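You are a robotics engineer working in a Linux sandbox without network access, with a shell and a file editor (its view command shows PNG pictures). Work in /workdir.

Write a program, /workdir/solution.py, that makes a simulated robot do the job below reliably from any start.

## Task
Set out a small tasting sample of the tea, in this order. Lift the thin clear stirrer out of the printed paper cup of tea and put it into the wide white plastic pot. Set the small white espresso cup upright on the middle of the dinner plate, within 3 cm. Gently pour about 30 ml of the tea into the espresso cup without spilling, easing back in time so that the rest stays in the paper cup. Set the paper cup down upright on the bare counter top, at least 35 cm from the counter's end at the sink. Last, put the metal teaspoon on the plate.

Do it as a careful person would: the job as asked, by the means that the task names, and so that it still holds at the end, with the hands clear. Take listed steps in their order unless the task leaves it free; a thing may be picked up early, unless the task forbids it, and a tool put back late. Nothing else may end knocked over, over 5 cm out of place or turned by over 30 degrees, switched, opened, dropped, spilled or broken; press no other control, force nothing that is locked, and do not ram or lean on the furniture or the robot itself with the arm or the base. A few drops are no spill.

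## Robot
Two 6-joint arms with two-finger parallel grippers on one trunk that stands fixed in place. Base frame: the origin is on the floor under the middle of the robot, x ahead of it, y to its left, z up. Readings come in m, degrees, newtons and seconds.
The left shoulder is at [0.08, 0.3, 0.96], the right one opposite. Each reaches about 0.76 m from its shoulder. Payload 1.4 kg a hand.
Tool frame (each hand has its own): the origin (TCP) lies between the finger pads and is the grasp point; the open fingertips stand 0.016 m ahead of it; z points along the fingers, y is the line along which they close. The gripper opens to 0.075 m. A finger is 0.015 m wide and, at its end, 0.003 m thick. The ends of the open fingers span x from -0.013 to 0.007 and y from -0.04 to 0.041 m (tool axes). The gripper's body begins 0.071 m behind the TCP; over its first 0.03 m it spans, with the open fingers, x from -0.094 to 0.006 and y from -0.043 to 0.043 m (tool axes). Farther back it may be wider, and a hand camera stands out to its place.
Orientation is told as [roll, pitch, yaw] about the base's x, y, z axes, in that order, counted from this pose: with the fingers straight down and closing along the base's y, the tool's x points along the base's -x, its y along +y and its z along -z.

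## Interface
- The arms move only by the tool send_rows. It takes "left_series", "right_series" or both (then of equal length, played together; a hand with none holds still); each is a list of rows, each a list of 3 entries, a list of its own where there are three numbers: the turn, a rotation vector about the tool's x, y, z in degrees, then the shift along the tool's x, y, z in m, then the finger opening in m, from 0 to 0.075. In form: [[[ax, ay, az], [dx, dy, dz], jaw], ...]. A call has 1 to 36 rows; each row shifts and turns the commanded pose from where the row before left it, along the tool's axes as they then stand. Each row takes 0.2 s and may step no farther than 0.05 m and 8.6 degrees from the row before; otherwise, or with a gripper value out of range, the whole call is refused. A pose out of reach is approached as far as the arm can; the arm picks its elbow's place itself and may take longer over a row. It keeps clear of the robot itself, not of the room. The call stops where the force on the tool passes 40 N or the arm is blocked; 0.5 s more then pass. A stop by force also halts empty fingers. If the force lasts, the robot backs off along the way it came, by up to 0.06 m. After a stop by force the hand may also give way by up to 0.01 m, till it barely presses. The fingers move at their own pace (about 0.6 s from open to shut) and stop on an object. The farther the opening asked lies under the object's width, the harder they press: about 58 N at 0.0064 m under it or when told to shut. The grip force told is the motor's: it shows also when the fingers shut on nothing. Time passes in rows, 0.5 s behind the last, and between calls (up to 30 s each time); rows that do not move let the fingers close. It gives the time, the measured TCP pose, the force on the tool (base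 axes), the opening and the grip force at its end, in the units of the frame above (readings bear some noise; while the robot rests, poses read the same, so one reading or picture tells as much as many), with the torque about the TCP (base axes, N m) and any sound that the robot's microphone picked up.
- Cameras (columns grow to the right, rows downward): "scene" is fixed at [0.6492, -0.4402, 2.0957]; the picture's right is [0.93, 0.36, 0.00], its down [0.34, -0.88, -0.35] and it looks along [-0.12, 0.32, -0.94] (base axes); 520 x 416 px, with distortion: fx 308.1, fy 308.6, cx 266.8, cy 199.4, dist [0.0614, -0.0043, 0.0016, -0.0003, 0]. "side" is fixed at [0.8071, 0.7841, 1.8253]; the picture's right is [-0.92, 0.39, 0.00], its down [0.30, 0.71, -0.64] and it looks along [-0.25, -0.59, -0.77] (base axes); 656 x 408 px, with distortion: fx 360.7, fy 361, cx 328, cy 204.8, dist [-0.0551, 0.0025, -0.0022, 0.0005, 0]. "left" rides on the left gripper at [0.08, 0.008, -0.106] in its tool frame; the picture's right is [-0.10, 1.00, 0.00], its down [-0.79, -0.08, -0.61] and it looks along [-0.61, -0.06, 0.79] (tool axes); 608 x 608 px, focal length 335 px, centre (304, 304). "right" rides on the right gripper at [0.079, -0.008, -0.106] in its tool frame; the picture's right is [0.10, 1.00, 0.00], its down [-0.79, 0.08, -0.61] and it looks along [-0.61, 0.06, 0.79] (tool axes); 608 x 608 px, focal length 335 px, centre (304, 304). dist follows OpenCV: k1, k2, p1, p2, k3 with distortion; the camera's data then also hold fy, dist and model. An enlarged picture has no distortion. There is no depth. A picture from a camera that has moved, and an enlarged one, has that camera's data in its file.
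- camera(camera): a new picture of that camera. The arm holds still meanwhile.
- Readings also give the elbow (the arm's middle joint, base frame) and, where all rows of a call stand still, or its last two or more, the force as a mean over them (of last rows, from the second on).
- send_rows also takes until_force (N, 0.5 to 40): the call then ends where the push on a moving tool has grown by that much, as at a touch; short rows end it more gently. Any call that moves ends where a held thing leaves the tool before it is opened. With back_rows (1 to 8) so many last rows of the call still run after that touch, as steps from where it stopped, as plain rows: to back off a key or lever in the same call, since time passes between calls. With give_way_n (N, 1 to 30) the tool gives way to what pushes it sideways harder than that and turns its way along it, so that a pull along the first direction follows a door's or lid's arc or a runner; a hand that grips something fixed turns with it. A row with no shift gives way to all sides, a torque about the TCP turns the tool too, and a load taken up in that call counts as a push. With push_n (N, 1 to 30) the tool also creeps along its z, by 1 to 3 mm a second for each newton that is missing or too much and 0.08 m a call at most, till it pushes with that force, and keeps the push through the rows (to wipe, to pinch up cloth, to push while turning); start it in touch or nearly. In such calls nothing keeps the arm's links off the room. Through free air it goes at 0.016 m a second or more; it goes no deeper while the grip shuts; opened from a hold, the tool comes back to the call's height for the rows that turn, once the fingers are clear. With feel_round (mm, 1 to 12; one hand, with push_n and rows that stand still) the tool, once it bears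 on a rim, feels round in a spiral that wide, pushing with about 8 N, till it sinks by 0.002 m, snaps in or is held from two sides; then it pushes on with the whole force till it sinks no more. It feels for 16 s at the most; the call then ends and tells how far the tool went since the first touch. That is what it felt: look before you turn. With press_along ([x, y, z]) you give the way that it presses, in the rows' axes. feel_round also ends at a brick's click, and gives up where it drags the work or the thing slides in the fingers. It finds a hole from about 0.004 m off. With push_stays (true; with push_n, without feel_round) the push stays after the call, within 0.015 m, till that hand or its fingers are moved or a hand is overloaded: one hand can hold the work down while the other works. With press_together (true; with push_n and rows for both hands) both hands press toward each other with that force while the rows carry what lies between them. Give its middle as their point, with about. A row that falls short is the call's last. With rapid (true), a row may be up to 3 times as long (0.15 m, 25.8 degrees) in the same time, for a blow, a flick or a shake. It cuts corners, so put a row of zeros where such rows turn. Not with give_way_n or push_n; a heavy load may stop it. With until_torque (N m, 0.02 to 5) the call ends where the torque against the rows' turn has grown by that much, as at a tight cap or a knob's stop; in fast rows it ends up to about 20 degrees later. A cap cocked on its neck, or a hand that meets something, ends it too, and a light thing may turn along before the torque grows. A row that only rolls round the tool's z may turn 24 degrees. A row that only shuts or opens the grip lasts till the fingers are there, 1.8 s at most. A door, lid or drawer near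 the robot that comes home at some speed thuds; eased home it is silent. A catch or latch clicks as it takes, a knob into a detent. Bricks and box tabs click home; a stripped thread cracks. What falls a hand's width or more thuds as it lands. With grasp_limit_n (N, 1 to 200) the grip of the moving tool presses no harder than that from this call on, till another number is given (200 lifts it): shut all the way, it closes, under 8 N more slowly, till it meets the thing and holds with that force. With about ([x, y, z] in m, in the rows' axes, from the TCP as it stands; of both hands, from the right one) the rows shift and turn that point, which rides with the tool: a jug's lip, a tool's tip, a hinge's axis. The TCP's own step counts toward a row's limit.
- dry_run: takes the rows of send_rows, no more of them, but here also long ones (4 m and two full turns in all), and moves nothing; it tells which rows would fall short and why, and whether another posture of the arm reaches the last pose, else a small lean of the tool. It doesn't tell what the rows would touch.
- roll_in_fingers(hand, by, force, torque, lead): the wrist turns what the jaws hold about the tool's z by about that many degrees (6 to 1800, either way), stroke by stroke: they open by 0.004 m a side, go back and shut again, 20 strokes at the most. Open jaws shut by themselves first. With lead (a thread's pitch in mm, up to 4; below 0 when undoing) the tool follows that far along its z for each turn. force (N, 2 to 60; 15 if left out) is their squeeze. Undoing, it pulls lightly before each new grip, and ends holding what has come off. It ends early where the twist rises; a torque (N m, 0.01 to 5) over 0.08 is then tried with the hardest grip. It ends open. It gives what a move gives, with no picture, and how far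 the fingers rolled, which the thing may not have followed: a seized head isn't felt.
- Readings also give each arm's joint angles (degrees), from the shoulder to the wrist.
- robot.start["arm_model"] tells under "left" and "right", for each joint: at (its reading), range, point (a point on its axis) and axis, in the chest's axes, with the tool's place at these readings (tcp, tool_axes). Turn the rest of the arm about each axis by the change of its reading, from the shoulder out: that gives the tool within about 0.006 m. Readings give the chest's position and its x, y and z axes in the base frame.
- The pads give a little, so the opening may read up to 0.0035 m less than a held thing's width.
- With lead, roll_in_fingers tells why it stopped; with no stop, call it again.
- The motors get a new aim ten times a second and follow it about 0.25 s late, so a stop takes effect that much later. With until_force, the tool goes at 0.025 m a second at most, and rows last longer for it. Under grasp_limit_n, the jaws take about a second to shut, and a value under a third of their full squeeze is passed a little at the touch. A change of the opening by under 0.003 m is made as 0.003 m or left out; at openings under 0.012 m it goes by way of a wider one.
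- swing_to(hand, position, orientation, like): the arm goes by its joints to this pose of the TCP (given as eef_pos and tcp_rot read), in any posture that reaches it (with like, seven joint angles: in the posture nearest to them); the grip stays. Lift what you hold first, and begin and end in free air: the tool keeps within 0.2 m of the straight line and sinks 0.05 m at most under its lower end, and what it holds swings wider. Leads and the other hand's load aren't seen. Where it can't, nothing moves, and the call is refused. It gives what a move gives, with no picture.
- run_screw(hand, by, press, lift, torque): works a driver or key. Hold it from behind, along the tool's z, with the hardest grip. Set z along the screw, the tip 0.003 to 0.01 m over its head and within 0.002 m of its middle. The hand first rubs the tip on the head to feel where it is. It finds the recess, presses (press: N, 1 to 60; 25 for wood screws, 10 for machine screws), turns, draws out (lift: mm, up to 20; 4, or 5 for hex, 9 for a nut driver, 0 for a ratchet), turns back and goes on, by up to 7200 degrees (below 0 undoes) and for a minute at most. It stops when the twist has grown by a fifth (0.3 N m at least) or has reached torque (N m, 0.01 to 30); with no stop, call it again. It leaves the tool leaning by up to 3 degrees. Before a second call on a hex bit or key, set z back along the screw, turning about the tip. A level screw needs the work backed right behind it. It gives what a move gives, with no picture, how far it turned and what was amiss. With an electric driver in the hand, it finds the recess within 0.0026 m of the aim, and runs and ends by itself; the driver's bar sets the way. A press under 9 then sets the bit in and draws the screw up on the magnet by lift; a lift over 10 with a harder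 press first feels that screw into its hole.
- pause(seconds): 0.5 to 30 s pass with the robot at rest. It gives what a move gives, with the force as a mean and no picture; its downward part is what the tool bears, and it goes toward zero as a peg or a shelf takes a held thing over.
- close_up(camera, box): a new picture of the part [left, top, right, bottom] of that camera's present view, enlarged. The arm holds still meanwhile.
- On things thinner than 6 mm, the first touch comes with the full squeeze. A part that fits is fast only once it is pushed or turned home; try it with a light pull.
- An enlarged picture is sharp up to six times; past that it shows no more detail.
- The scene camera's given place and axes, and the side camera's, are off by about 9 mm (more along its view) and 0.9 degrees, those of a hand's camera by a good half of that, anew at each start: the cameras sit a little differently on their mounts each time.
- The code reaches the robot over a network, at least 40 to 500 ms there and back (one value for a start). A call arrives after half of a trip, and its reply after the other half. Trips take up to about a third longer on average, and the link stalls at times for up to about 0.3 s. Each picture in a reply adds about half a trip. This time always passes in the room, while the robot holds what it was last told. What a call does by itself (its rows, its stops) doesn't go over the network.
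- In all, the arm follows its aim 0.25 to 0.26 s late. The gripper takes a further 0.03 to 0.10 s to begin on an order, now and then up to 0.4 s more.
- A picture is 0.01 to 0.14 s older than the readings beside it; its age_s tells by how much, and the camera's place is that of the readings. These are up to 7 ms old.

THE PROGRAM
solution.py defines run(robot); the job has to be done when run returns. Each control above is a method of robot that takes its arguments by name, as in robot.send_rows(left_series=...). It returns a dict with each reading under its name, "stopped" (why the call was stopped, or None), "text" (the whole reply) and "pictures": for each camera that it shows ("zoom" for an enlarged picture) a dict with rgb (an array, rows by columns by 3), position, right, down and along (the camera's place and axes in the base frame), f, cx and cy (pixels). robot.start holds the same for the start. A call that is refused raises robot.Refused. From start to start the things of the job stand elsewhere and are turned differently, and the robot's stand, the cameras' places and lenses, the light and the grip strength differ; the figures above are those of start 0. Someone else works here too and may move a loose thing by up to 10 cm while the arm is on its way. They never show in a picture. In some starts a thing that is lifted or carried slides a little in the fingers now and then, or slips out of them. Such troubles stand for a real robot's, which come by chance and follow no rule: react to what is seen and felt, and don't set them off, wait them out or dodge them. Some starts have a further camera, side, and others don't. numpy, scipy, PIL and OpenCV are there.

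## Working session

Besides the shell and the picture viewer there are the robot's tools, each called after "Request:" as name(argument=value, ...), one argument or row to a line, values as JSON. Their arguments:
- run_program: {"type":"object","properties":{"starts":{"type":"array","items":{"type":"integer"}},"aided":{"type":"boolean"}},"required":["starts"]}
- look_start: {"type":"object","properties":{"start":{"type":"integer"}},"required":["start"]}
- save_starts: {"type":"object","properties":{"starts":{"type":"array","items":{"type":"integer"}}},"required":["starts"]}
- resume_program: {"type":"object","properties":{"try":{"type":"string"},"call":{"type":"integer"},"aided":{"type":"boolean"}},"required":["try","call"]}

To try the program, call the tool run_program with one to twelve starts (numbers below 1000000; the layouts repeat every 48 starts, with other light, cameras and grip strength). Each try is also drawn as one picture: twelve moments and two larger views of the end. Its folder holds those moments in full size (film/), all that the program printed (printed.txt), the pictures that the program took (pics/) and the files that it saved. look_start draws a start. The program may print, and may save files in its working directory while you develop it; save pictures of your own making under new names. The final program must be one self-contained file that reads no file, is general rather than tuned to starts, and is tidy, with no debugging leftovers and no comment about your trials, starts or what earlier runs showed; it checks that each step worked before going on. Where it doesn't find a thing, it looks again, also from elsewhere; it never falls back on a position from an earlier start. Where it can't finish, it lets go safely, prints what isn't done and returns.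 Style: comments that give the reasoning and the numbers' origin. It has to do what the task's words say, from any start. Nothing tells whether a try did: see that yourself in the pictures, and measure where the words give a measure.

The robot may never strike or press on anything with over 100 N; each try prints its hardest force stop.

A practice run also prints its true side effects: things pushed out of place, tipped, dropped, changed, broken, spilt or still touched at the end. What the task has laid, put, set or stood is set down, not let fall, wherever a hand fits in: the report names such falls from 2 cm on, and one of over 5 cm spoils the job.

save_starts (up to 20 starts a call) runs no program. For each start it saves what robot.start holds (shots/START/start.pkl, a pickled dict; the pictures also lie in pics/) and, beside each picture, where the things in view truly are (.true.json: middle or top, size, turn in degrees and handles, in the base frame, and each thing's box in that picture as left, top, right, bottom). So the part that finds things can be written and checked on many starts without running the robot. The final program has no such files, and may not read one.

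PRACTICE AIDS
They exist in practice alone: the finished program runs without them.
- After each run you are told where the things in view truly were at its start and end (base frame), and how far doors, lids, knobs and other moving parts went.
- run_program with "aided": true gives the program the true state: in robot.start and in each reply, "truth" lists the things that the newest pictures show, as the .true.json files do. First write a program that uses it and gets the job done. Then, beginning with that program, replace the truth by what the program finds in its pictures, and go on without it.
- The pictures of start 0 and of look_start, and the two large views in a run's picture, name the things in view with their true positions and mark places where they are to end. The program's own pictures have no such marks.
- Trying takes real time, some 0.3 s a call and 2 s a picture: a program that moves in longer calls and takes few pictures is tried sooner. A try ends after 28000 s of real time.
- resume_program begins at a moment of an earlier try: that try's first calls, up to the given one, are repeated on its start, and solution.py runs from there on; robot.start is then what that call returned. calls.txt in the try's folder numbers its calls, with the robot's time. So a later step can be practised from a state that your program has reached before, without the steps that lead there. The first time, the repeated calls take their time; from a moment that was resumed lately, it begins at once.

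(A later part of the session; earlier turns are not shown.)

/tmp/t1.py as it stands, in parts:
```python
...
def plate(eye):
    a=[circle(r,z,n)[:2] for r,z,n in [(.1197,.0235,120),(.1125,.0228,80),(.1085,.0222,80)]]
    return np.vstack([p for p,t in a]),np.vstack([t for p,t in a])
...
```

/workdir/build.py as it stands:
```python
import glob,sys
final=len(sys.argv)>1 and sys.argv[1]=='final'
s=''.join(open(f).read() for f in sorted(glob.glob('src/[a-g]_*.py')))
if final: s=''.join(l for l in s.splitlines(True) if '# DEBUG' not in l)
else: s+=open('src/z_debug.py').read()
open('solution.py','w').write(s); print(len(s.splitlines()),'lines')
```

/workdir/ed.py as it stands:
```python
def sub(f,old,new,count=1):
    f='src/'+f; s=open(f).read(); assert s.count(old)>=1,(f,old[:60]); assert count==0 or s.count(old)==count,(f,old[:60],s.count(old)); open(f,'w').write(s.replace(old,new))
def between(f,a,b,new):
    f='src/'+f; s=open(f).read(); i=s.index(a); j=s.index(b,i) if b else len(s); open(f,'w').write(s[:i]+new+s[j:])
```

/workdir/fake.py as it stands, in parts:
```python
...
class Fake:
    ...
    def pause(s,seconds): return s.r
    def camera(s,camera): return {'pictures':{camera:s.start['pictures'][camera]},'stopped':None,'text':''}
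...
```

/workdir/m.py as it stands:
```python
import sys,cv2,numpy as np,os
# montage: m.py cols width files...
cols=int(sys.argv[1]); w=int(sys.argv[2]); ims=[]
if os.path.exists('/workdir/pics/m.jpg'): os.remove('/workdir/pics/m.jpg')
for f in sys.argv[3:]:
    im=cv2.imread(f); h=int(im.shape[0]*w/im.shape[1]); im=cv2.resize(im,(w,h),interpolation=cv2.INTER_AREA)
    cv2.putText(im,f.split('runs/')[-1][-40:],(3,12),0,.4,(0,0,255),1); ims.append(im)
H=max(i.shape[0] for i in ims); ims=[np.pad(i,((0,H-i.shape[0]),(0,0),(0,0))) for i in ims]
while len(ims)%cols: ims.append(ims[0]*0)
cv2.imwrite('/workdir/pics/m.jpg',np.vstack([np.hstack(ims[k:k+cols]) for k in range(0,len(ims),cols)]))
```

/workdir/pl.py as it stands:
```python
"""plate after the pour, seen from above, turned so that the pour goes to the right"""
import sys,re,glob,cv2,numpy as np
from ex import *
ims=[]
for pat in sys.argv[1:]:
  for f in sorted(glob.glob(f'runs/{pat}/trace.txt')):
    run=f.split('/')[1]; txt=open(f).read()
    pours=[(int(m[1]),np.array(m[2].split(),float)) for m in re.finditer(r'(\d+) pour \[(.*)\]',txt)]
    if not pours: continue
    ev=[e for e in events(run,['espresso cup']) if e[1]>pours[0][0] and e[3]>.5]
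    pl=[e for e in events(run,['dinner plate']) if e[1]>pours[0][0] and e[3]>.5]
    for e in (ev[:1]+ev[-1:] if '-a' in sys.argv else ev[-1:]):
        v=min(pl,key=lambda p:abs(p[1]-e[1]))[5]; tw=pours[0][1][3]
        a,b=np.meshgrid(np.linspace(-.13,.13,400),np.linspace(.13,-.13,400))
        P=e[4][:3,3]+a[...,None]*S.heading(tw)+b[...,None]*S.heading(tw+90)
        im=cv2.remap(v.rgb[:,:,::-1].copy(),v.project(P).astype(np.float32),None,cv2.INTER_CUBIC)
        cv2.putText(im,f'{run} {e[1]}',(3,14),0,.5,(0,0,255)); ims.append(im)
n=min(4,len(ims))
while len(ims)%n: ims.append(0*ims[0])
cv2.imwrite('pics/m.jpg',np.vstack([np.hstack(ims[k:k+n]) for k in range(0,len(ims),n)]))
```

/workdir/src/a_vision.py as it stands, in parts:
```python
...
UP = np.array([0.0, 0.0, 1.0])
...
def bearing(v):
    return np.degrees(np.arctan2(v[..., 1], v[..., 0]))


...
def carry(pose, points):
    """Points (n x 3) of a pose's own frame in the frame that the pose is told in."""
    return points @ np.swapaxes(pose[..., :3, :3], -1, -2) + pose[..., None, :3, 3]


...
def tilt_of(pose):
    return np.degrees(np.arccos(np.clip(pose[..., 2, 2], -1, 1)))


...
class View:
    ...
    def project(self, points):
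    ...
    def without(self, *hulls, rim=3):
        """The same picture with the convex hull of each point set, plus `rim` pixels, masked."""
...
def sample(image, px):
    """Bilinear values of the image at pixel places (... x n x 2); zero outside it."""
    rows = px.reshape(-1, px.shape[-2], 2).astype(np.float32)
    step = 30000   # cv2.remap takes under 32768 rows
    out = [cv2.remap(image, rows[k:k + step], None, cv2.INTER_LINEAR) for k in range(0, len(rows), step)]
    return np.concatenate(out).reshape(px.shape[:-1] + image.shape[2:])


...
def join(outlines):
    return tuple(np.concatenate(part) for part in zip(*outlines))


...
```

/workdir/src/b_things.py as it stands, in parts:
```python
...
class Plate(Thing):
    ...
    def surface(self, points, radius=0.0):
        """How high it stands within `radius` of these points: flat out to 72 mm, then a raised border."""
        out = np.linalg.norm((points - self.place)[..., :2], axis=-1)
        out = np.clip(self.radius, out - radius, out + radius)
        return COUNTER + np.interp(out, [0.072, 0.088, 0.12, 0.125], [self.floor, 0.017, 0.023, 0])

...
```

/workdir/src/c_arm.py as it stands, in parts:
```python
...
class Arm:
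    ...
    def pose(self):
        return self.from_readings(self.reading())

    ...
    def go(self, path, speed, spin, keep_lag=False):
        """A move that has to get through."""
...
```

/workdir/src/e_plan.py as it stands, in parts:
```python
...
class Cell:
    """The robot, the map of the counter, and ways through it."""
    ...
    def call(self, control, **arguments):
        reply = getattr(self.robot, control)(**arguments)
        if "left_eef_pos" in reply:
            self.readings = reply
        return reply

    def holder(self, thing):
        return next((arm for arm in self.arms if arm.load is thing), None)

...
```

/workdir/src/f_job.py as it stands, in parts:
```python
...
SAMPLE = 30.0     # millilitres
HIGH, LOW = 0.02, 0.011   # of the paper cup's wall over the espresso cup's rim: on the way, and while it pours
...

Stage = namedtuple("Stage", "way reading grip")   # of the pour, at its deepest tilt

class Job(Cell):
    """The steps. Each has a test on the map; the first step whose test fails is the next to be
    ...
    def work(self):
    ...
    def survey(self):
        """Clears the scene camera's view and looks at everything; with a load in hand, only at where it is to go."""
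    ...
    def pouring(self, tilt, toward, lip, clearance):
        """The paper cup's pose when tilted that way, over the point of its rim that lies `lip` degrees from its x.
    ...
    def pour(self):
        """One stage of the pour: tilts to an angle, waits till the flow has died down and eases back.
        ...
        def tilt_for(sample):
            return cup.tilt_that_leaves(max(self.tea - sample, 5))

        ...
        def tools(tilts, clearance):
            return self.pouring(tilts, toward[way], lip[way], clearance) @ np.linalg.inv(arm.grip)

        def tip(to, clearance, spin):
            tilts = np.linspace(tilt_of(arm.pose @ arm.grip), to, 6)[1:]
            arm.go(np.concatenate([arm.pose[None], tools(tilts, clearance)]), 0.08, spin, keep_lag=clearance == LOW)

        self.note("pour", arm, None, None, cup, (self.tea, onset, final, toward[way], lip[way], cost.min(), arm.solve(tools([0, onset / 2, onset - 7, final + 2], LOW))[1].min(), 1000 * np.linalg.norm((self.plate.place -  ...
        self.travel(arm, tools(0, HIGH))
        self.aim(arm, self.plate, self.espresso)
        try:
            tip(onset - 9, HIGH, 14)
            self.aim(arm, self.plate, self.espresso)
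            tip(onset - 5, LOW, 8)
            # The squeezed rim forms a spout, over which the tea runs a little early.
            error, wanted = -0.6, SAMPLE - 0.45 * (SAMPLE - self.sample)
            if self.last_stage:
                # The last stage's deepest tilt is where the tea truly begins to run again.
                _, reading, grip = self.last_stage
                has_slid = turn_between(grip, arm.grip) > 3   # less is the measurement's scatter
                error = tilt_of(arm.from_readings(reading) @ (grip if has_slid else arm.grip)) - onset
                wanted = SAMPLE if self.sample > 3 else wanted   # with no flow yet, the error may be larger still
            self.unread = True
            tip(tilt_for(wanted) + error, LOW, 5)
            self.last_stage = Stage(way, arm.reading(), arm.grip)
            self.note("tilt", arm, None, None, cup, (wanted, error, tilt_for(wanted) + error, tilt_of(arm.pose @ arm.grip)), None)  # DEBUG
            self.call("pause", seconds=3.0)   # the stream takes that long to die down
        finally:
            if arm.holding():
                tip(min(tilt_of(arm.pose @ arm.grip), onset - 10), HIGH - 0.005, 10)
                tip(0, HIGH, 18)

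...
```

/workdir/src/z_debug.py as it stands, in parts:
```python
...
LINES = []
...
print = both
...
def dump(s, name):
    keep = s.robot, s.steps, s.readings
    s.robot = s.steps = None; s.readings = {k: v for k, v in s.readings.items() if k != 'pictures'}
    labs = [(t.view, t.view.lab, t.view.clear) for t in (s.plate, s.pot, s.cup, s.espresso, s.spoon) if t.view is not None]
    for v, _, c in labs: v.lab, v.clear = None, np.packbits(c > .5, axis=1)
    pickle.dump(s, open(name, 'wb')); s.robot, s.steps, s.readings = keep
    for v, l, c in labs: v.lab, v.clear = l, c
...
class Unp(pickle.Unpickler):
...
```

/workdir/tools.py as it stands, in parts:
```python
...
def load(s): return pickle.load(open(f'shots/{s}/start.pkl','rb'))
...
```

View /workdir/pics/m.jpg

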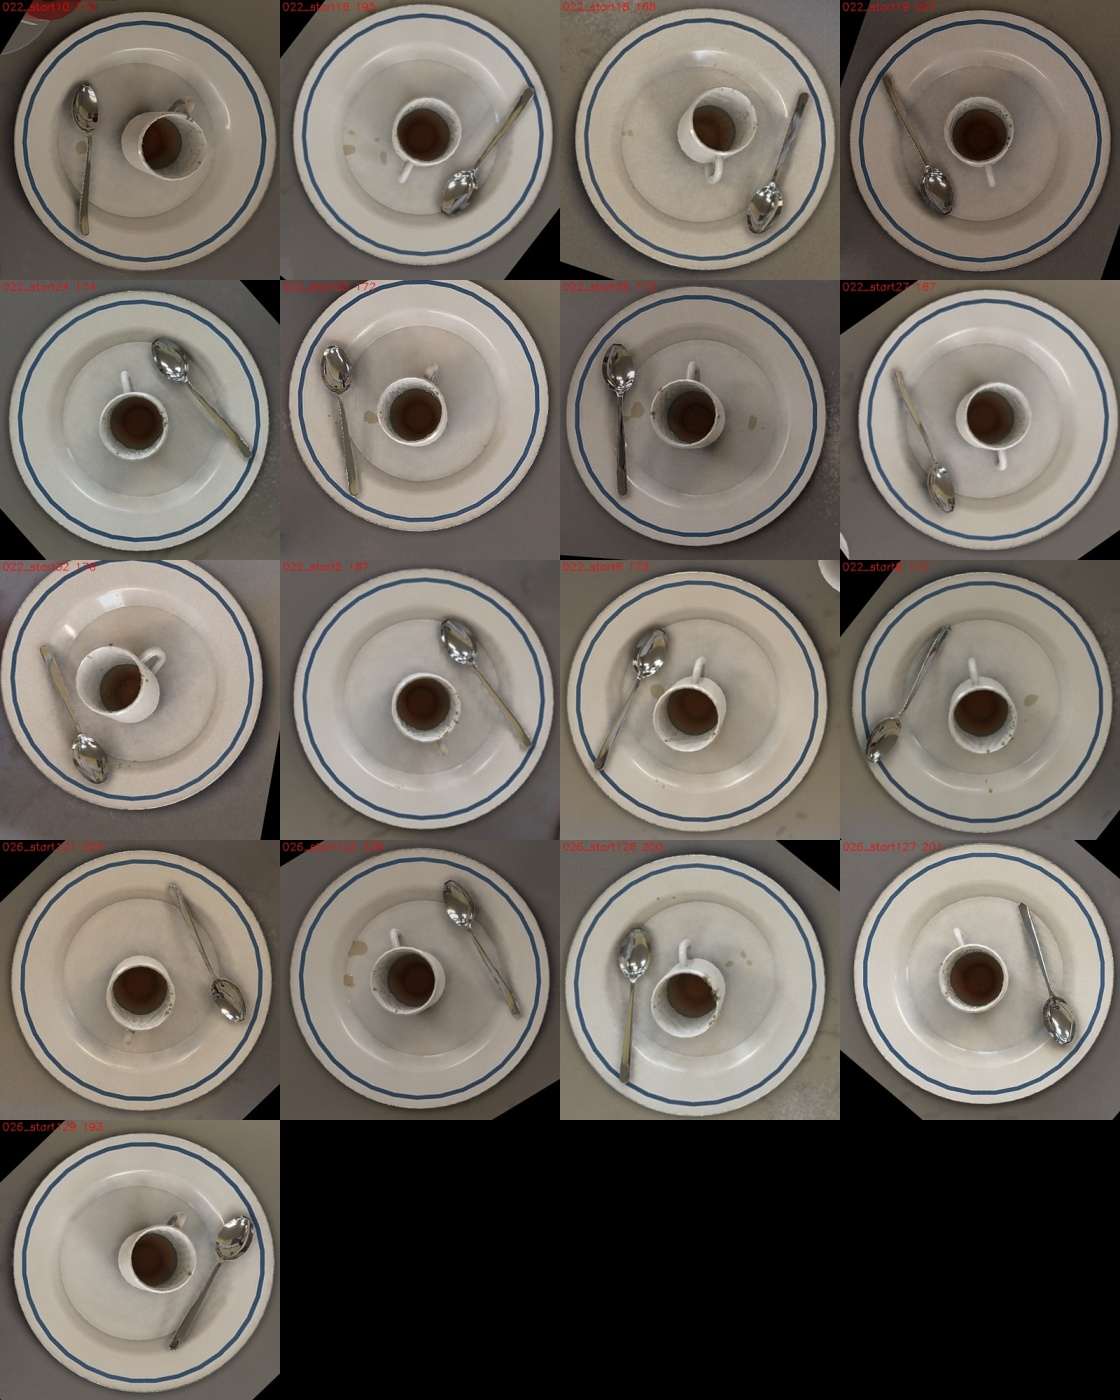

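```bash
cd /workdir && cat src/p6.py; python pl.py 027_start35 027_start40 027_start42 027_start43 -a; python - <<'E'
import cv2
im=cv2.imread('pics/m.jpg'); cv2.imwrite('pics/m.jpg',cv2.resize(im,None,fx=.7,fy=.7,interpolation=cv2.INTER_AREA))
E
grep -A12 " pour \[" runs/027_start40/trace.txt | cut -c1-150 | head -14;  grep -A17 " pour \[" runs/026_start121/trace.txt | cut -c1-150 | tail -18
```

```text
def _run(robot):
    job = Job(robot); job.first_survey()
    rng = np.random.default_rng(1); rec = []
    marks = job.landmarks(); mid = np.mean([t.place for t in marks], axis=0)
    arm = min(job.arms, key=lambda a: np.linalg.norm(a.root - job.plate.place)); job.rest(job.arms[0]); job.calibrate(arm)
    n = 60000
    az = arm.azimuth_of(mid) + rng.uniform(-60, 60, n)
    tools = arm.facing(az, rng.uniform(0.28, 0.72, n)[:, None], COUNTER + rng.uniform(0.10, 0.3, n)[:, None], 0.0 * az)
    tools = rigid(pointing(az + rng.uniform(-45, 45, n), rng.uniform(22, 80, n)) @ about(2, rng.uniform(-80, 80, n)), tools[:, :3, 3])
    cam = carry(tools, CAMERA[None])[:, 0]; count = 0
    for t in marks:
        r, d, a = CAMERA_AXES @ np.einsum("nji,nj->in", tools[:, :3, :3], t.place + 0.03 * UP - cam)
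        count = count + ((np.abs(r) < 0.7 * a) & (d < 0.1 * a) & (d > -0.75 * a)) * (1.6 if t is job.plate else 1)
    tools = tools[(count > 2.5) & (tools[:, 0, 3] < job.front + 0.3)]
    ok = job.strain(arm, tools[:, None], OPEN) < 0.8
    ok &= job.gap(arm, arm.balls(tools, OPEN)) > 0.035
    tools = tools[ok]; J = arm.solve(tools)[0]; J = J / J.std(0)
    pick = [0]
    for _ in range(23): pick.append(np.linalg.norm(J[:, None] - J[pick], axis=-1).min(1).argmax())
    order = [pick.pop(0)]
    while pick: order.append(pick.pop(int(np.argmin(np.linalg.norm(J[pick] - J[order[-1]], axis=1)))))
    def shot(tag):
        before = arm.pose; v = arm.picture()
        ok = any(arm.sight(v, t, marks, 0.03, 2.5) for t in marks)
        rec.append(dict(n=len(LOG) - 1, tag=tag, ok=ok, pose=arm.pose, reading=arm.reading(), command=arm.command, mount=arm.mount, side=arm.side))
    for i, k in enumerate(order):
        try:
            job.travel(arm, tools[k]); shot('far')
            if i % 4 == 0:
                for s in (1, -1):
                    q = arm.solve(arm.pose)[0] + s * np.array([2, 1.5, -3, 4, 4, 4]) * (1 if s > 0 else 1.5)
                    arm.slide(arm.forward(q)); shot('near%+d' % s)
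        except Trouble as t: print(t)
    pickle.dump((rec, {t.name: t.pose for t in marks}), open('rec.pkl', 'wb'))
    job.rest(arm)
  115 pour [ 70.5   57.48  65.6   82.5   55.     0.47  30.25 624.67   9.33]
116 t=155.2 r 15 [ 0.6782 -0.3681  0.9476] [1.8, -60.9, 26.0] F [0.6, -0.8, 1.1] w 0.0575 12.5 
  117 grip paper cup 0.84 [ 0.1 -0.1 -0.3] [ 0.1 -0.2  0. ]
  117 sight dinner plate ok {'dinner': 0.83, 'espresso': 0.8} z 1.0 change [ 0.7 -1.7 -0.9] [-0.3 -0.1 -0.2] off [13. -7.  1.]
118 t=160.3 r 20 [ 0.6843 -0.3167  0.9664] [-40.3, -22.7, 55.8] F [-7.0, -1.9, -2.5] w 0.0575 13.0 
  119 grip paper cup 0.72 [ 1.2 -0.  -0.1] [-0.1 -0.7  0.2]
  119 sight dinner plate ok {'dinner': 0.9, 'espresso': 0.85} z 0.9 change [ 0.   3.  -0.6] [ 0.2 -0.   0.2] off [13. -4.  2.]
120 t=162.5 r 5 [ 0.6862 -0.3153  0.9565] [-42.6, -18.3, 56.2] F [-10.2, -2.8, -1.9] w 0.0575 12.6 
121 t=165.4 r 11 [ 0.6866 -0.3134  0.9557] [-46.3, -10.6, 57.1] F [-8.7, -1.7, -2.4] w 0.0575 13.3 
  121 tilt [16.5  -0.6  61.26 61.43]
123 t=171.5 r 9 [ 0.6873 -0.3151  0.9603] [-40.1, -23.4, 55.6] F [7.8, 0.6, -0.1] w 0.0575 13.2 
124 t=175.3 r 16 [ 0.679  -0.3693  0.9496] [2.2, -59.9, 25.3] F [0.4, 0.7, 0.9] w 0.0575 12.7 
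125 t=177.5 r 7 [ 0.6194 -0.466   0.964 ] [0.3, -60.3, 17.1] F [9.9, -4.8, -0.3] w 0.0575 12.7 
--
  159 pour [ 71.84  62.68  65.22  97.5   70.     1.    17.9  675.95   3.93]
160 t=266.2 r 9 [ 0.7311 -0.243   0.9509] [-5.6, -66.3, 32.8] F [0.3, -0.6, 1.4] w 0.0581 12.3  miss [1. 1. 4.]
  161 grip paper cup 0.67 [-0.8  0.3 -0.3] [-0.1 -0.2  0.2]
  161 sight dinner plate ok {'dinner': 0.8, 'espresso': 0.79} z 0.5 change [ 0.4 -1.9 -0. ] [-0.1 -0.1 -0.1] off [-8.  7. -3.]
162 t=272.6 r 22 [ 0.7232 -0.1896  0.9681] [-57.7, -23.9, 72.7] F [-3.0, -1.4, -0.5] w 0.0579 10.9  miss [ 0. -0.  3.]
  163 grip paper cup 0.74 [-0.5 -1.4  1.7] [ 0.3  0.7 -1.5]
  163 sight dinner plate ok {'dinner': 0.94, 'espresso': 0.82} z 0.7 change [-1.3  1.8  0.1] [0.  0.1 0.1] off [-14.   7.  -0.]
164 t=275.4 r 4 [ 0.7206 -0.1875  0.954 ] [-58.8, -22.1, 72.9] F [5.7, 0.5, 1.1] w 0.0579 10.7  miss [-0.  1. -1.]
165 t=278.1 r 10 [ 0.7207 -0.1866  0.9539] [-62.0, -15.1, 74.0] F [-7.1, -1.6, 0.4] w 0.0579 11.3  miss [ 0. -1. -1.]
  165 tilt [30.   -0.15 65.08 65.15]
  166 film 0.6147 -0.245 0.9833 -0.4124 0.2683 -0.8706 -0.3466 0.8376 0.4222 0.8425 0.4759 -0.2525 0.7234 -0.153 0.855 65.1538
  168 film 0.6147 -0.2448 0.9833 -0.4123 0.2681 -0.8707 -0.3469 0.8375 0.4221 0.8425 0.4761 -0.2522 0.7234 -0.153 0.855 65.1541
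169 t=284.2 r 9 [ 0.722  -0.1881  0.9639] [-56.7, -27.1, 72.5] F [2.5, 0.7, -0.7] w 0.0576 11.6  miss [1. 1. 4.]
  170 film 0.6166 -0.2521 0.9819 -0.4316 0.457 -0.7778 -0.337 0.718 0.6089 0.8368 0.525 -0.1559 0.7234 -0.153 0.855 52.1945
171 t=288.7 r 17 [ 0.7278 -0.2438  0.9483] [-1.4, -67.1, 28.7] F [1.4, 0.3, 1.5] w 0.0576 11.2  miss [-0. -0.  2.]
172 t=291.6 r 9 [ 0.7072 -0.3578  0.9607] [-1.4, -67.6, 19.0] F [2.3, -0.3, 1.1] w 0.0576 10.9  miss [-0.  1.  2.]
  173 examine dinner plate 0.99 [ 0.7195 -0.1523  0.85  ] 0.0
  174 examine espresso cup 0.75 [ 0.7234 -0.153   0.855 ] -6.0
```

View /workdir/pics/m.jpg

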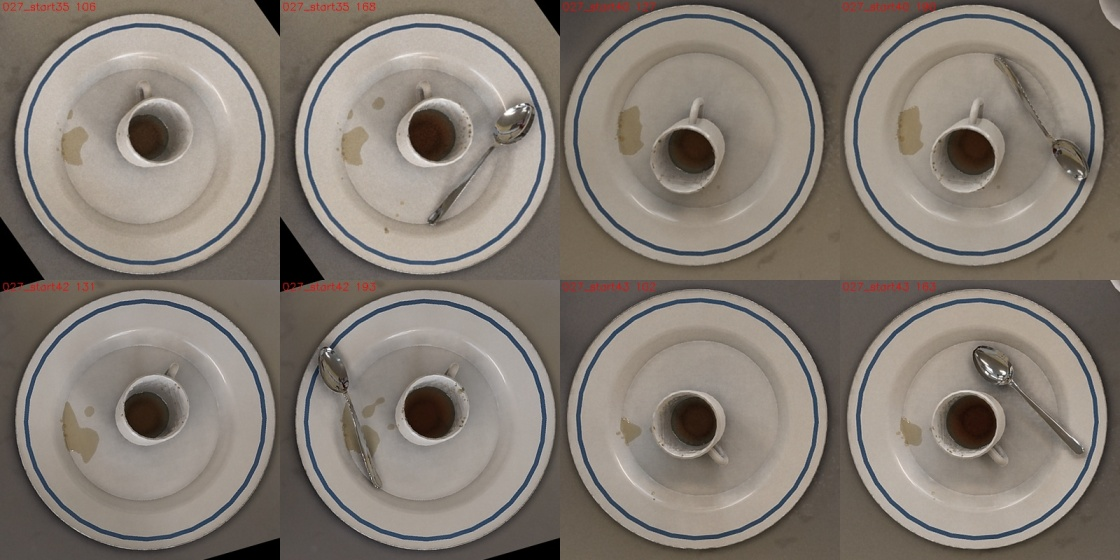

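```bash
cd /workdir && sed -n 119,127p runs/027_start40/calls.txt; cat > solution.py <<'E'
def run(robot):
    for k in range(4):
        robot.camera(camera='right')
        robot.pause(seconds=0.7)
E
```

```text
119 160.3 s send_rows
120 160.6 s camera
121 162.5 s send_rows
122 165.4 s send_rows
123 169.0 s pause
124 171.5 s send_rows
125 175.3 s send_rows
126 177.5 s send_rows
127 177.7 s close_up
```

Request:
resume_program(
  try="027_start40",
  call=122,
)

```text
start 40: the program ran to its end; ended at 172 s after 8 calls; force stops 0; side effects: paper cup tipped; paper cup is still touched; picture: runs/029_start40/film.png
truly, at the start (base frame, m): drink stirrer middle [0.559, -0.505, 0.907], turned -92.0 degrees; deli pot middle [0.69, -0.527, 0.881], turned 32.0 degrees; espresso cup middle [0.408, -0.218, 0.878], turned 137.0 degrees; dinner plate middle [0.67, -0.274, 0.862], turned -104.0 degrees; paper cup middle [0.55, -0.498, 0.894], turned -90.0 degrees; cooled counter top top [0.71, 0.55, 0.85], turned -90.0 degrees; teaspoon middle [0.502, -0.6, 0.857], turned 31.0 degrees; ham pack middle [0.43, 0.15, 0.855], turned -90.0 degrees; cooled counter defrost button middle [0.322, -0.541, 0.678], slid to -0.0 (shut 0.0, open 0.004); cooled counter standby button middle [0.322, -0.541, 0.663], slid to -0.0 (shut 0.0, open 0.004); mince portion middle [0.66, 0.27, 0.889], turned 56.0 degrees; mince portion middle [0.66, 0.37, 0.889], turned 67.0 degrees; mince portion middle [0.66, 0.47, 0.889], turned -174.0 degrees; prep board middle [0.71, 0.37, 0.859], turned -88.0 degrees; mince portion middle [0.76, 0.37, 0.889], turned -101.0 degrees; mince portion middle [0.76, 0.47, 0.889], turned 175.0 degrees
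truly, at the end (base frame, m): drink stirrer middle [0.685, -0.54, 0.891], turned 148.0 degrees; deli pot middle [0.69, -0.527, 0.881], turned 32.0 degrees; espresso cup middle [0.67, -0.271, 0.883], turned 164.0 degrees; dinner plate middle [0.67, -0.274, 0.862], turned -104.0 degrees; paper cup middle [0.676, -0.317, 0.948], turned -25.0 degrees; cooled counter top top [0.71, 0.55, 0.85], turned -90.0 degrees; teaspoon middle [0.502, -0.6, 0.857], turned 31.0 degrees; tea box middle [0.882, -0.524, 0.883], turned -96.0 degrees; burger press ram middle [0.79, 0.01, 1.058], slid to -0.0 (shut 0.0, open 0.097); pepper shaker middle [1.03, -0.17, 0.929], turned -80.0 degrees; burger press lever middle [0.842, -0.03, 1.247], turned to -0.0 degrees (shut 0.0, open 92.0)
truly, parts that move: cooled counter defrost button slides from 0 (shut) to 4 (open) mm: -0 at the start, -0 to -0 on the way, -0 at the end; cooled counter standby button slides from 0 (shut) to 4 (open) mm: -0 at the start, -0 to -0 on the way, -0 at the end; burger press ram slides from 0 (shut) to 97 (open) mm: -0 at the start, -0 to -0 on the way, -0 at the end; burger press lever turns from 0 (shut) to 92 (open) degrees: -0 at the start, -0 to -0 on the way, -0 at the end
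```

Request:
resume_program(
  try="027_start40",
  call=124,
)

```text
start 40: the program ran to its end; ended at 178 s after 8 calls; force stops 0; side effects: paper cup tipped; paper cup is still touched; picture: runs/030_start40/film.png
truly, at the start (base frame, m): drink stirrer middle [0.559, -0.505, 0.907], turned -92.0 degrees; deli pot middle [0.69, -0.527, 0.881], turned 32.0 degrees; espresso cup middle [0.408, -0.218, 0.878], turned 137.0 degrees; dinner plate middle [0.67, -0.274, 0.862], turned -104.0 degrees; paper cup middle [0.55, -0.498, 0.894], turned -90.0 degrees; cooled counter top top [0.71, 0.55, 0.85], turned -90.0 degrees; teaspoon middle [0.502, -0.6, 0.857], turned 31.0 degrees; ham pack middle [0.43, 0.15, 0.855], turned -90.0 degrees; cooled counter defrost button middle [0.322, -0.541, 0.678], slid to -0.0 (shut 0.0, open 0.004); cooled counter standby button middle [0.322, -0.541, 0.663], slid to -0.0 (shut 0.0, open 0.004); mince portion middle [0.66, 0.27, 0.889], turned 56.0 degrees; mince portion middle [0.66, 0.37, 0.889], turned 67.0 degrees; mince portion middle [0.66, 0.47, 0.889], turned -174.0 degrees; prep board middle [0.71, 0.37, 0.859], turned -88.0 degrees; mince portion middle [0.76, 0.37, 0.889], turned -101.0 degrees; mince portion middle [0.76, 0.47, 0.889], turned 175.0 degrees
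truly, at the end (base frame, m): drink stirrer middle [0.685, -0.54, 0.891], turned 148.0 degrees; deli pot middle [0.69, -0.527, 0.881], turned 32.0 degrees; espresso cup middle [0.67, -0.271, 0.883], turned 164.0 degrees; dinner plate middle [0.67, -0.274, 0.862], turned -104.0 degrees; paper cup middle [0.676, -0.315, 0.951], turned -31.0 degrees; cooled counter top top [0.71, 0.55, 0.85], turned -90.0 degrees; teaspoon middle [0.502, -0.6, 0.857], turned 31.0 degrees; tea box middle [0.882, -0.524, 0.883], turned -96.0 degrees; burger press ram middle [0.79, 0.01, 1.058], slid to -0.0 (shut 0.0, open 0.097); pepper shaker middle [1.03, -0.17, 0.929], turned -80.0 degrees; burger press lever middle [0.842, -0.03, 1.247], turned to -0.0 degrees (shut 0.0, open 92.0)
truly, parts that move: cooled counter defrost button slides from 0 (shut) to 4 (open) mm: -0 at the start, -0 to -0 on the way, -0 at the end; cooled counter standby button slides from 0 (shut) to 4 (open) mm: -0 at the start, -0 to -0 on the way, -0 at the end; burger press ram slides from 0 (shut) to 97 (open) mm: -0 at the start, -0 to -0 on the way, -0 at the end; burger press lever turns from 0 (shut) to 92 (open) degrees: -0 at the start, -0 to -0 on the way, -0 at the end
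```

```bash
cd /workdir && python m.py 4 400 $(ls runs/029_start40/pics/*right.png | tail -4) $(ls runs/030_start40/pics/*right.png | tail -4)
```

```text
(no output)
```

View /workdir/pics/m.jpg

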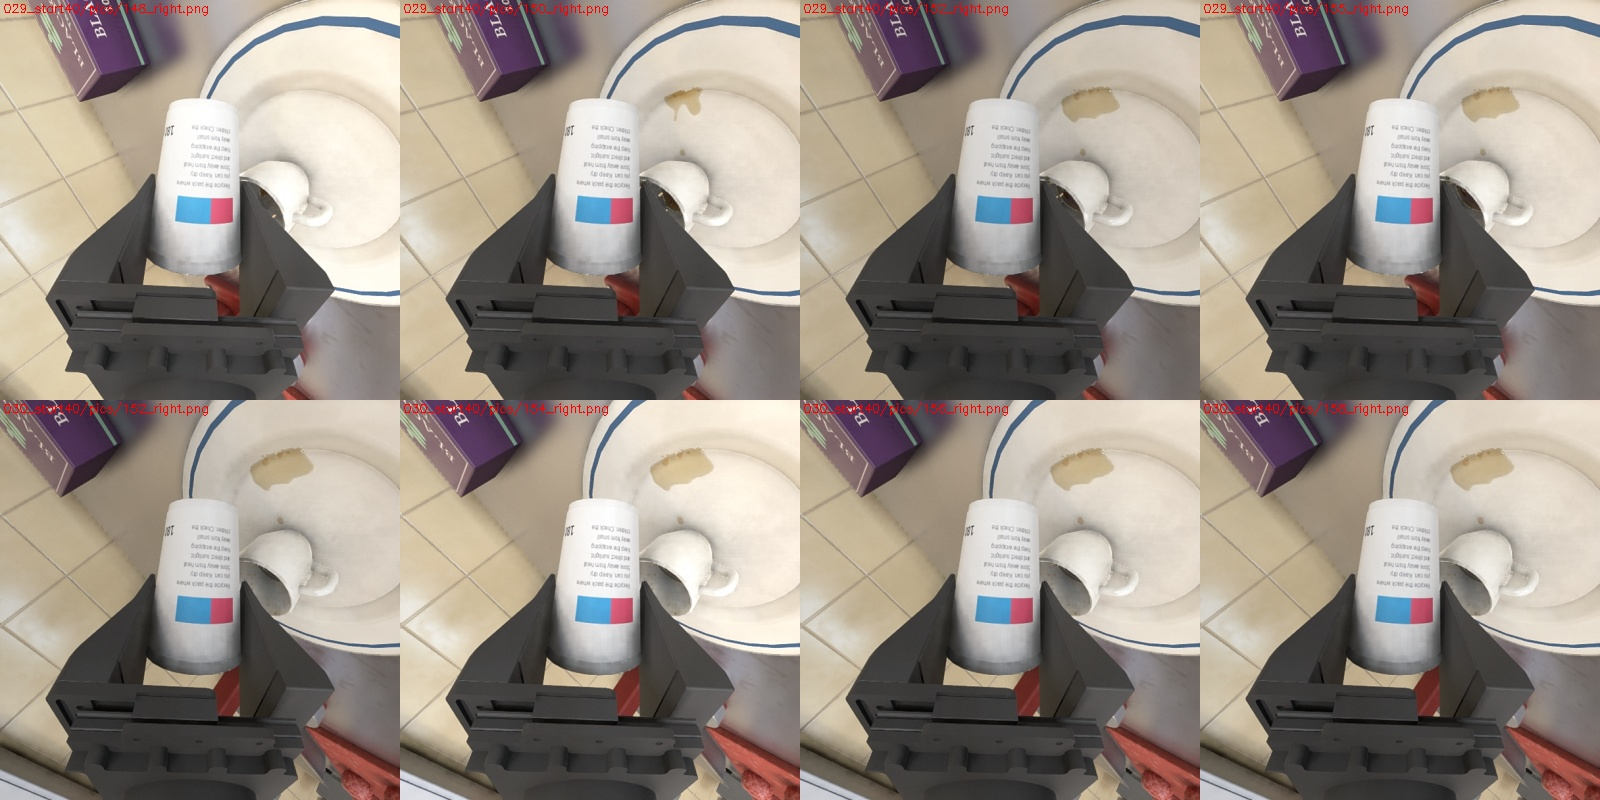

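```bash
cd /workdir && python build.py && cat replay.py lg.py | head -60; for s in 35 40 42 43; do grep -A7 " pour \[" runs/027_start$s/trace.txt | head -8 | grep "sight\|pour" | cut -c1-110; sed -n 1,3p runs/027_start$s/calls.txt | tr '\n' ' '; echo; done
```

```text
2043 lines
"""replays a dev run's log through the present source; writes the state files into the run's folder"""
import sys,os,pickle,cv2,numpy as np,tools,lg
import solution as S
run=sys.argv[1]; stop=int(sys.argv[2]) if len(sys.argv)>2 else 10**9
L=lg.log(run); start=int(run.split('start')[1])
class Stop(BaseException): pass
class R:
    class Refused(Exception): pass
    def __init__(s): s.start=tools.load(start); s.n=0
    def __getattr__(s,name):
        def f(**kw):
            if s.n>=min(stop,len(L)): raise Stop
            e=L[s.n]; assert e[0]==name,(s.n,e[0],name); s.n+=1
            r=dict(e[2])
            if name=='send_rows': r={**e[3],**r}
            if 'pictures' in r: r['pictures']={k:{**p,'rgb':cv2.imdecode(p['rgb'],1)} for k,p in r['pictures'].items()}
            return r
        return f
rb=R(); job=S.Job(rb); os.makedirs(f'/workdir/rp/{run}',exist_ok=True); os.chdir(f'/workdir/rp/{run}')
try: job.work()
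except Stop: S.dump(job,'state_%03d.pkl'%rb.n)
except S.Trouble as t: print(t)
open('trace.txt','w').write('\n'.join(S.LINES)+'\n')
"""access to the logs of dev runs"""
import pickle, cv2, numpy as np, glob
def log(run):
    L=pickle.load(open(f'runs/{run}/log.pkl','rb')); return L
def pic(L,n):
    p=dict(next(iter(L[n][2]['pictures'].values()))); p['rgb']=cv2.imdecode(p['rgb'],1); return p
  94 pour [ 70.5   57.48  65.6  285.   -60.     0.5   35.17 628.25   5.91]
  96 sight dinner plate ok {'dinner': 0.8, 'espresso': 0.79} z 0.9 change [ 1.  -1.3 -2.3] [-0.   0.2 -0. ] of
  98 sight dinner plate ok {'dinner': 0.98, 'espresso': 0.88} z 0.8 change [ 0.4 -2.5 -0.3] [-0.2 -0.  -0.2] o
1 1.8 s send_rows 2 4.8 s send_rows 3 6.5 s send_rows 
  115 pour [ 70.5   57.48  65.6   82.5   55.     0.47  30.25 624.67   9.33]
  117 sight dinner plate ok {'dinner': 0.83, 'espresso': 0.8} z 1.0 change [ 0.7 -1.7 -0.9] [-0.3 -0.1 -0.2] o
  119 sight dinner plate ok {'dinner': 0.9, 'espresso': 0.85} z 0.9 change [ 0.   3.  -0.6] [ 0.2 -0.   0.2] o
1 1.8 s send_rows 2 5.0 s send_rows 3 6.6 s send_rows 
  119 pour [ 70.5   57.48  65.6  285.   -60.     0.53  31.72 659.38   3.33]
  121 sight dinner plate ok {'dinner': 0.88, 'espresso': 0.79} z 1.2 change [ 0.3 -2.2 -3.2] [-0.1  0.2 -0.2] 
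  123 sight dinner plate ok {'dinner': 0.95, 'espresso': 0.86} z 1.1 change [-1.1 -2.9  0.2] [-0.2 -0.1 -0.1] 
1 1.8 s send_rows 2 5.0 s send_rows 3 6.9 s send_rows 
  90 pour [ 71.84  57.12  65.22  97.5   60.     0.56  28.66 645.55   2.1 ]
  92 sight dinner plate ok {'dinner': 0.98, 'espresso': 0.84} z 1.0 change [ 1.4  1.1 -1.6] [-0.   0.1 -0. ] o
  94 sight dinner plate ok {'dinner': 0.91, 'espresso': 0.87} z 0.6 change [-0.3  1.8 -1. ] [0.1 0.1 0.1] off 
1 1.8 s send_rows 2 5.1 s send_rows 3 6.9 s send_rows 
```

```bash
cd /workdir && cat > mkstate.py <<'E'
"""replays a dev run with its own program to a call and keeps a light state"""
import sys,os,pickle,cv2,numpy as np,tools,lg,importlib.util,types
run,stop=sys.argv[1],int(sys.argv[2])
spec=importlib.util.spec_from_file_location('solution',f'runs/{run}/solution.py'); S=importlib.util.module_from_spec(spec); sys.modules['solution']=S; spec.loader.exec_module(S)
L=lg.log(run); start=int(run.split('start')[1])
class Stop(BaseException): pass
class R:
    class Refused(Exception): pass
    def __init__(s): s.start=tools.load(start); s.n=0
    def __getattr__(s,name):
        def f(**kw):
            if s.n>=stop: save(); os._exit(0)
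            e=L[s.n]; assert e[0]==name,(s.n,e[0],name); s.n+=1
            r=dict(e[2])
            if name=='send_rows': r={**e[3],**r}
            if 'pictures' in r: r['pictures']={k:{**p,'rgb':cv2.imdecode(p['rgb'],1)} for k,p in r['pictures'].items()}
            return r
        return f
def save():
    job.robot=job.steps=None; job.readings={k:v for k,v in job.readings.items() if k!='pictures'}
    for t in (job.plate,job.pot,job.cup,job.espresso,job.spoon): t.view=None
    l=job.overhead.lens; l.rgb=l.lab=l.clear=None
    pickle.dump(job,open(f'/workdir/rp/{run}.pkl','wb')); sys.stdout.write('\n'.join(S.LINES[-2:])+'\n'); sys.stdout.flush()
rb=R(); job=S.Job(rb); os.makedirs(f'/workdir/rp/{run}',exist_ok=True); os.chdir(f'/workdir/rp/{run}')
job.work()
E
(python mkstate.py 027_start35 99; python mkstate.py 027_start42 124) | cut -c1-120 & (python mkstate.py 027_start40 120; python mkstate.py 027_start43 95) | cut -c1-120; wait; ls -la rp/*.pkl
```

```text
  98 grip paper cup 0.71 [ 0.6  2.3 -1.1] [-0.3 -3.8  0.5]
  98 sight dinner plate ok {'dinner': 0.98, 'espresso': 0.88} z 0.8 change [ 0.4 -2.5 -0.3] [-0.2 -0.  -0.2] off [-1.  8
While trying to set the espresso cup on the plate: the espresso cup has slipped out of the fingers.
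  123 grip paper cup 0.79 [-0.6  0.7  1.1] [-0.4 -0.2  0.8]
  123 sight dinner plate ok {'dinner': 0.95, 'espresso': 0.86} z 1.1 change [-1.1 -2.9  0.2] [-0.2 -0.1 -0.1] off [ 16. 
  119 grip paper cup 0.72 [ 1.2 -0.  -0.1] [-0.1 -0.7  0.2]
  119 sight dinner plate ok {'dinner': 0.9, 'espresso': 0.85} z 0.9 change [ 0.   3.  -0.6] [ 0.2 -0.   0.2] off [13. -4
  94 grip paper cup 0.66 [-0.3 -1.3  0.7] [ 0.3  0.3 -0.4]
  94 sight dinner plate ok {'dinner': 0.91, 'espresso': 0.87} z 0.6 change [-0.3  1.8 -1. ] [0.1 0.1 0.1] off [8. 3. 3.]
-rw-r--r-- 1 agent agent 111925 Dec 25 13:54 rp/027_start35.pkl
-rw-r--r-- 1 agent agent 111932 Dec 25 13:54 rp/027_start40.pkl
-rw-r--r-- 1 agent agent 111934 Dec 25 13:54 rp/027_start42.pkl
-rw-r--r-- 1 agent agent 111923 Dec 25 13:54 rp/027_start43.pkl
```

```bash
cd /workdir && cat > src/p7.py <<'E'

import base64, zlib, io
def puddle(job):
    v = job.plate.view
    a, b = np.meshgrid(*[np.arange(-.105, .105, .001)] * 2)
    P = job.plate.place + np.dstack([a, b, 0 * a]); P[..., 2] = job.plate.surface(P)
    v = v.without(carry(job.espresso.pose, np.vstack([job.espresso.hull, job.espresso.handle[0]])), rim=6)
    px = v.project(P); lab = sample(v.lab, px); ok = (sample(v.clear, px) > .99) & (np.hypot(a, b) < .103)
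    d = lab - np.dstack([cv2.medianBlur(np.clip(lab[..., k] * 2 + 20 * (k > 0), 0, 255).astype(np.uint8), 71) / 2 - 10 * (k > 0) for k in range(3)])
    return (ok & (d[..., 2] > 4.5) & (d[..., 0] < -2)).sum() / 100
def _run(robot):
    init = Cell.__init__
    for blob in STATES:
        job = Unp(io.BytesIO(zlib.decompress(base64.b64decode(blob)))).load()
        if abs(job.readings['time_s'] - robot.start['time_s']) < .3 and np.allclose(job.readings['right_eef_pos'], robot.start['right_eef_pos'], atol=.002): break
    else: raise SystemExit('no state')
    job.robot = robot; d = dict(job.__dict__); Cell.__init__ = lambda *a: None; Job.__init__(job, robot); Cell.__init__ = init; d.pop('steps'); job.__dict__.update(d)
    arm = job.holder(job.cup); held = arm.pose @ arm.grip
    toward = bearing(held[:3, 2]); lip = bearing(held[:3, :3].T @ -UP)
    tilts = np.linspace(tilt_of(held), 0, 6)[1:]
    arm.go(np.concatenate([arm.pose[None], job.pouring(tilts, toward, lip, HIGH) @ np.linalg.inv(arm.grip)]), .08, 25)
    for k in range(STAGES):
        job.pour(); job.survey()
        print([l for l in LINES if ' tilt [' in l][-1], 'sample %.1f puddle %.1f cm2' % (job.sample, puddle(job)))
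        if job.sample > 26: break
E
cat > mk7.py <<'E'
import sys,os,glob,base64,zlib,re
os.system('python build.py >/dev/null')
s=open('solution.py').read()
kw=dict(STAGES=2); kw.update(eval('dict(%s)'%sys.argv[1]))
s+='\nSTATES=%r\n'%[base64.b64encode(zlib.compress(open(f,'rb').read())).decode() for f in glob.glob('rp/0*.pkl')]+''.join('%s=%r\n'%kv for kv in kw.items())+open('src/p7.py').read()
open('solution.py','w').write(s); print(len(s))
E
cat > t.py <<'E'
from ed import *
sub('f_job.py','error, wanted = -0.6, SAMPLE - 0.45 *','error, wanted = ERR, SAMPLE - SHORT *')
sub('f_job.py','tip(tilt_for(wanted) + error, LOW, 5)','tip(tilt_for(wanted) + error, LOW, SPIN)')
sub('f_job.py','''self.call("pause", seconds=3.0)   # the stream takes that long to die down''','''if PAUSE: self.call("pause", seconds=PAUSE)''')
sub('f_job.py','onset - 10), HIGH - 0.005, 10)','onset - 10), HIGH - 0.005, BACK)')
sub('f_job.py','Stage = namedtuple','ERR, SHORT, SPIN, PAUSE, BACK = -0.6, 0.45, 5, 3.0, 10\nStage = namedtuple')
E
python t.py; python mk7.py 'ERR=0.6,SPIN=10,PAUSE=0,BACK=20'
```

```text
246286
```

Request:
resume_program(
  try="027_start40",
  call=119,
)

```text
start 40: the program ran to its end; ended at 248 s after 32 calls; force stops 0; side effects: paper cup is still touched; picture: runs/031_start40/film.png
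truly, at the start (base frame, m): drink stirrer middle [0.559, -0.505, 0.907], turned -92.0 degrees; deli pot middle [0.69, -0.527, 0.881], turned 32.0 degrees; espresso cup middle [0.408, -0.218, 0.878], turned 137.0 degrees; dinner plate middle [0.67, -0.274, 0.862], turned -104.0 degrees; paper cup middle [0.55, -0.498, 0.894], turned -90.0 degrees; cooled counter top top [0.71, 0.55, 0.85], turned -90.0 degrees; teaspoon middle [0.502, -0.6, 0.857], turned 31.0 degrees; ham pack middle [0.43, 0.15, 0.855], turned -90.0 degrees; cooled counter defrost button middle [0.322, -0.541, 0.678], slid to -0.0 (shut 0.0, open 0.004); cooled counter standby button middle [0.322, -0.541, 0.663], slid to -0.0 (shut 0.0, open 0.004); mince portion middle [0.66, 0.27, 0.889], turned 56.0 degrees; mince portion middle [0.66, 0.37, 0.889], turned 67.0 degrees; mince portion middle [0.66, 0.47, 0.889], turned -174.0 degrees; prep board middle [0.71, 0.37, 0.859], turned -88.0 degrees; mince portion middle [0.76, 0.37, 0.889], turned -101.0 degrees; mince portion middle [0.76, 0.47, 0.889], turned 175.0 degrees
truly, at the end (base frame, m): drink stirrer middle [0.685, -0.54, 0.891], turned 148.0 degrees; deli pot middle [0.69, -0.527, 0.881], turned 32.0 degrees; espresso cup middle [0.67, -0.271, 0.883], turned 164.0 degrees; dinner plate middle [0.67, -0.274, 0.862], turned -104.0 degrees; paper cup middle [0.544, -0.427, 0.959], turned -118.0 degrees; cooled counter top top [0.71, 0.55, 0.85], turned -90.0 degrees; teaspoon middle [0.502, -0.6, 0.857], turned 31.0 degrees; tea box middle [0.882, -0.524, 0.883], turned -96.0 degrees
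truly, parts that move: cooled counter defrost button slides from 0 (shut) to 4 (open) mm: -0 at the start, -0 to -0 on the way, -0 at the end; cooled counter standby button slides from 0 (shut) to 4 (open) mm: -0 at the start, -0 to -0 on the way, -0 at the end; burger press ram slides from 0 (shut) to 97 (open) mm: -0 at the start, -0 to -0 on the way, -0 at the end; burger press lever turns from 0 (shut) to 92 (open) degrees: -0 at the start, -0 to -0 on the way, -0 at the end
  6 tilt [16.5   0.6  62.46 62.11] sample 14.0 puddle 0.0 cm2
  21 tilt [30.   -1.06 64.54 64.39] sample 24.5 puddle 0.0 cm2
```

Request:
resume_program(
  try="027_start42",
  call=123,
)

```text
start 42: the program ran to its end; ended at 292 s after 31 calls; force stops 0; side effects: paper cup is still touched; picture: runs/032_start42/film.png
truly, at the start (base frame, m): drink stirrer middle [0.559, -0.505, 0.907], turned -92.0 degrees; deli pot middle [0.713, -0.569, 0.881], turned -172.0 degrees; espresso cup middle [0.364, -0.272, 0.878], turned -55.0 degrees; dinner plate middle [0.702, -0.225, 0.862], turned 95.0 degrees; paper cup middle [0.55, -0.498, 0.894], turned -90.0 degrees; cooled counter top top [0.71, 0.55, 0.85], turned -90.0 degrees; teaspoon middle [0.567, -0.612, 0.857], turned 35.0 degrees; ham pack middle [0.43, 0.15, 0.855], turned -90.0 degrees; cooled counter defrost button middle [0.322, -0.541, 0.678], slid to -0.0 (shut 0.0, open 0.004); cooled counter standby button middle [0.322, -0.541, 0.663], slid to -0.0 (shut 0.0, open 0.004); mince portion middle [0.66, 0.27, 0.889], turned 56.0 degrees; mince portion middle [0.66, 0.37, 0.889], turned 67.0 degrees; mince portion middle [0.66, 0.47, 0.889], turned -174.0 degrees; prep board middle [0.71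, 0.37, 0.859], turned -88.0 degrees; mince portion middle [0.76, 0.37, 0.889], turned -101.0 degrees; mince portion middle [0.76, 0.47, 0.889], turned 175.0 degrees
truly, at the end (base frame, m): drink stirrer middle [0.702, -0.578, 0.891], turned -30.0 degrees; deli pot middle [0.713, -0.569, 0.881], turned -172.0 degrees; espresso cup middle [0.715, -0.225, 0.883], turned -13.0 degrees; dinner plate middle [0.703, -0.225, 0.862], turned 95.0 degrees; paper cup middle [0.693, -0.425, 0.945], turned -50.0 degrees; cooled counter top top [0.71, 0.55, 0.85], turned -90.0 degrees; teaspoon middle [0.567, -0.612, 0.857], turned 35.0 degrees; tea box middle [0.882, -0.524, 0.883], turned -96.0 degrees; water bottle middle [0.985, -0.649, 0.958], turned -115.0 degrees; bottle cap middle [0.985, -0.649, 1.063], turned -115.0 degrees; pepper shaker middle [1.03, -0.17, 0.929], turned -80.0 degrees
truly, parts that move: cooled counter defrost button slides from 0 (shut) to 4 (open) mm: -0 at the start, -0 to -0 on the way, -0 at the end; cooled counter standby button slides from 0 (shut) to 4 (open) mm: -0 at the start, -0 to -0 on the way, -0 at the end; burger press ram slides from 0 (shut) to 97 (open) mm: -0 at the start, -0 to -0 on the way, -0 at the end; burger press lever turns from 0 (shut) to 92 (open) degrees: -0 at the start, -0 to -0 on the way, -0 at the end
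  6 tilt [16.5   0.6  62.46 62.2 ] sample 14.9 puddle 0.0 cm2
  21 tilt [30.    0.02 65.62 65.62] sample 30.0 puddle 0.0 cm2
```

Request:
resume_program(
  try="027_start35",
  call=98,
)

```text
start 35: the program ran to its end; ended at 222 s after 31 calls; force stops 0; side effects: paper cup is still touched; picture: runs/033_start35/film.png
truly, at the start (base frame, m): drink stirrer middle [0.559, -0.505, 0.907], turned -92.0 degrees; deli pot middle [0.686, -0.57, 0.881], turned -172.0 degrees; espresso cup middle [0.424, -0.244, 0.878], turned 40.0 degrees; dinner plate middle [0.683, -0.237, 0.862], turned -27.0 degrees; paper cup middle [0.55, -0.498, 0.894], turned -90.0 degrees; cooled counter top top [0.71, 0.55, 0.85], turned -90.0 degrees; teaspoon middle [0.425, -0.503, 0.857], turned -61.0 degrees; ham pack middle [0.43, 0.15, 0.855], turned -90.0 degrees; cooled counter defrost button middle [0.322, -0.541, 0.678], slid to -0.0 (shut 0.0, open 0.004); cooled counter standby button middle [0.322, -0.541, 0.663], slid to -0.0 (shut 0.0, open 0.004); mince portion middle [0.66, 0.27, 0.889], turned 56.0 degrees; mince portion middle [0.66, 0.37, 0.889], turned 67.0 degrees; mince portion middle [0.66, 0.47, 0.889], turned -174.0 degrees; prep board middle [0.71, 0.37, 0.859], turned -88.0 degrees; mince portion middle [0.76, 0.37, 0.889], turned -101.0 degrees; mince portion middle [0.76, 0.47, 0.889], turned 175.0 degrees
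truly, at the end (base frame, m): drink stirrer middle [0.688, -0.556, 0.891], turned -21.0 degrees; deli pot middle [0.686, -0.57, 0.881], turned -172.0 degrees; espresso cup middle [0.698, -0.231, 0.883], turned 25.0 degrees; dinner plate middle [0.683, -0.237, 0.862], turned -27.0 degrees; paper cup middle [0.656, -0.429, 0.954], turned -38.0 degrees; cooled counter top top [0.71, 0.55, 0.85], turned -90.0 degrees; teaspoon middle [0.425, -0.503, 0.857], turned -61.0 degrees; tea box middle [0.882, -0.524, 0.883], turned -96.0 degrees; water bottle middle [0.985, -0.649, 0.958], turned -115.0 degrees; bottle cap middle [0.985, -0.649, 1.063], turned -115.0 degrees
truly, parts that move: cooled counter defrost button slides from 0 (shut) to 4 (open) mm: -0 at the start, -0 to -0 on the way, -0 at the end; cooled counter standby button slides from 0 (shut) to 4 (open) mm: -0 at the start, -0 to -0 on the way, -0 at the end; burger press ram slides from 0 (shut) to 97 (open) mm: -0 at the start, -0 to -0 on the way, -0 at the end; burger press lever turns from 0 (shut) to 92 (open) degrees: -0 at the start, -0 to -0 on the way, -0 at the end
  6 tilt [16.5   0.6  62.46 62.51] sample 24.1 puddle 0.0 cm2
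  21 tilt [30.   -1.37 64.24 64.19] sample 31.8 puddle 0.0 cm2
```

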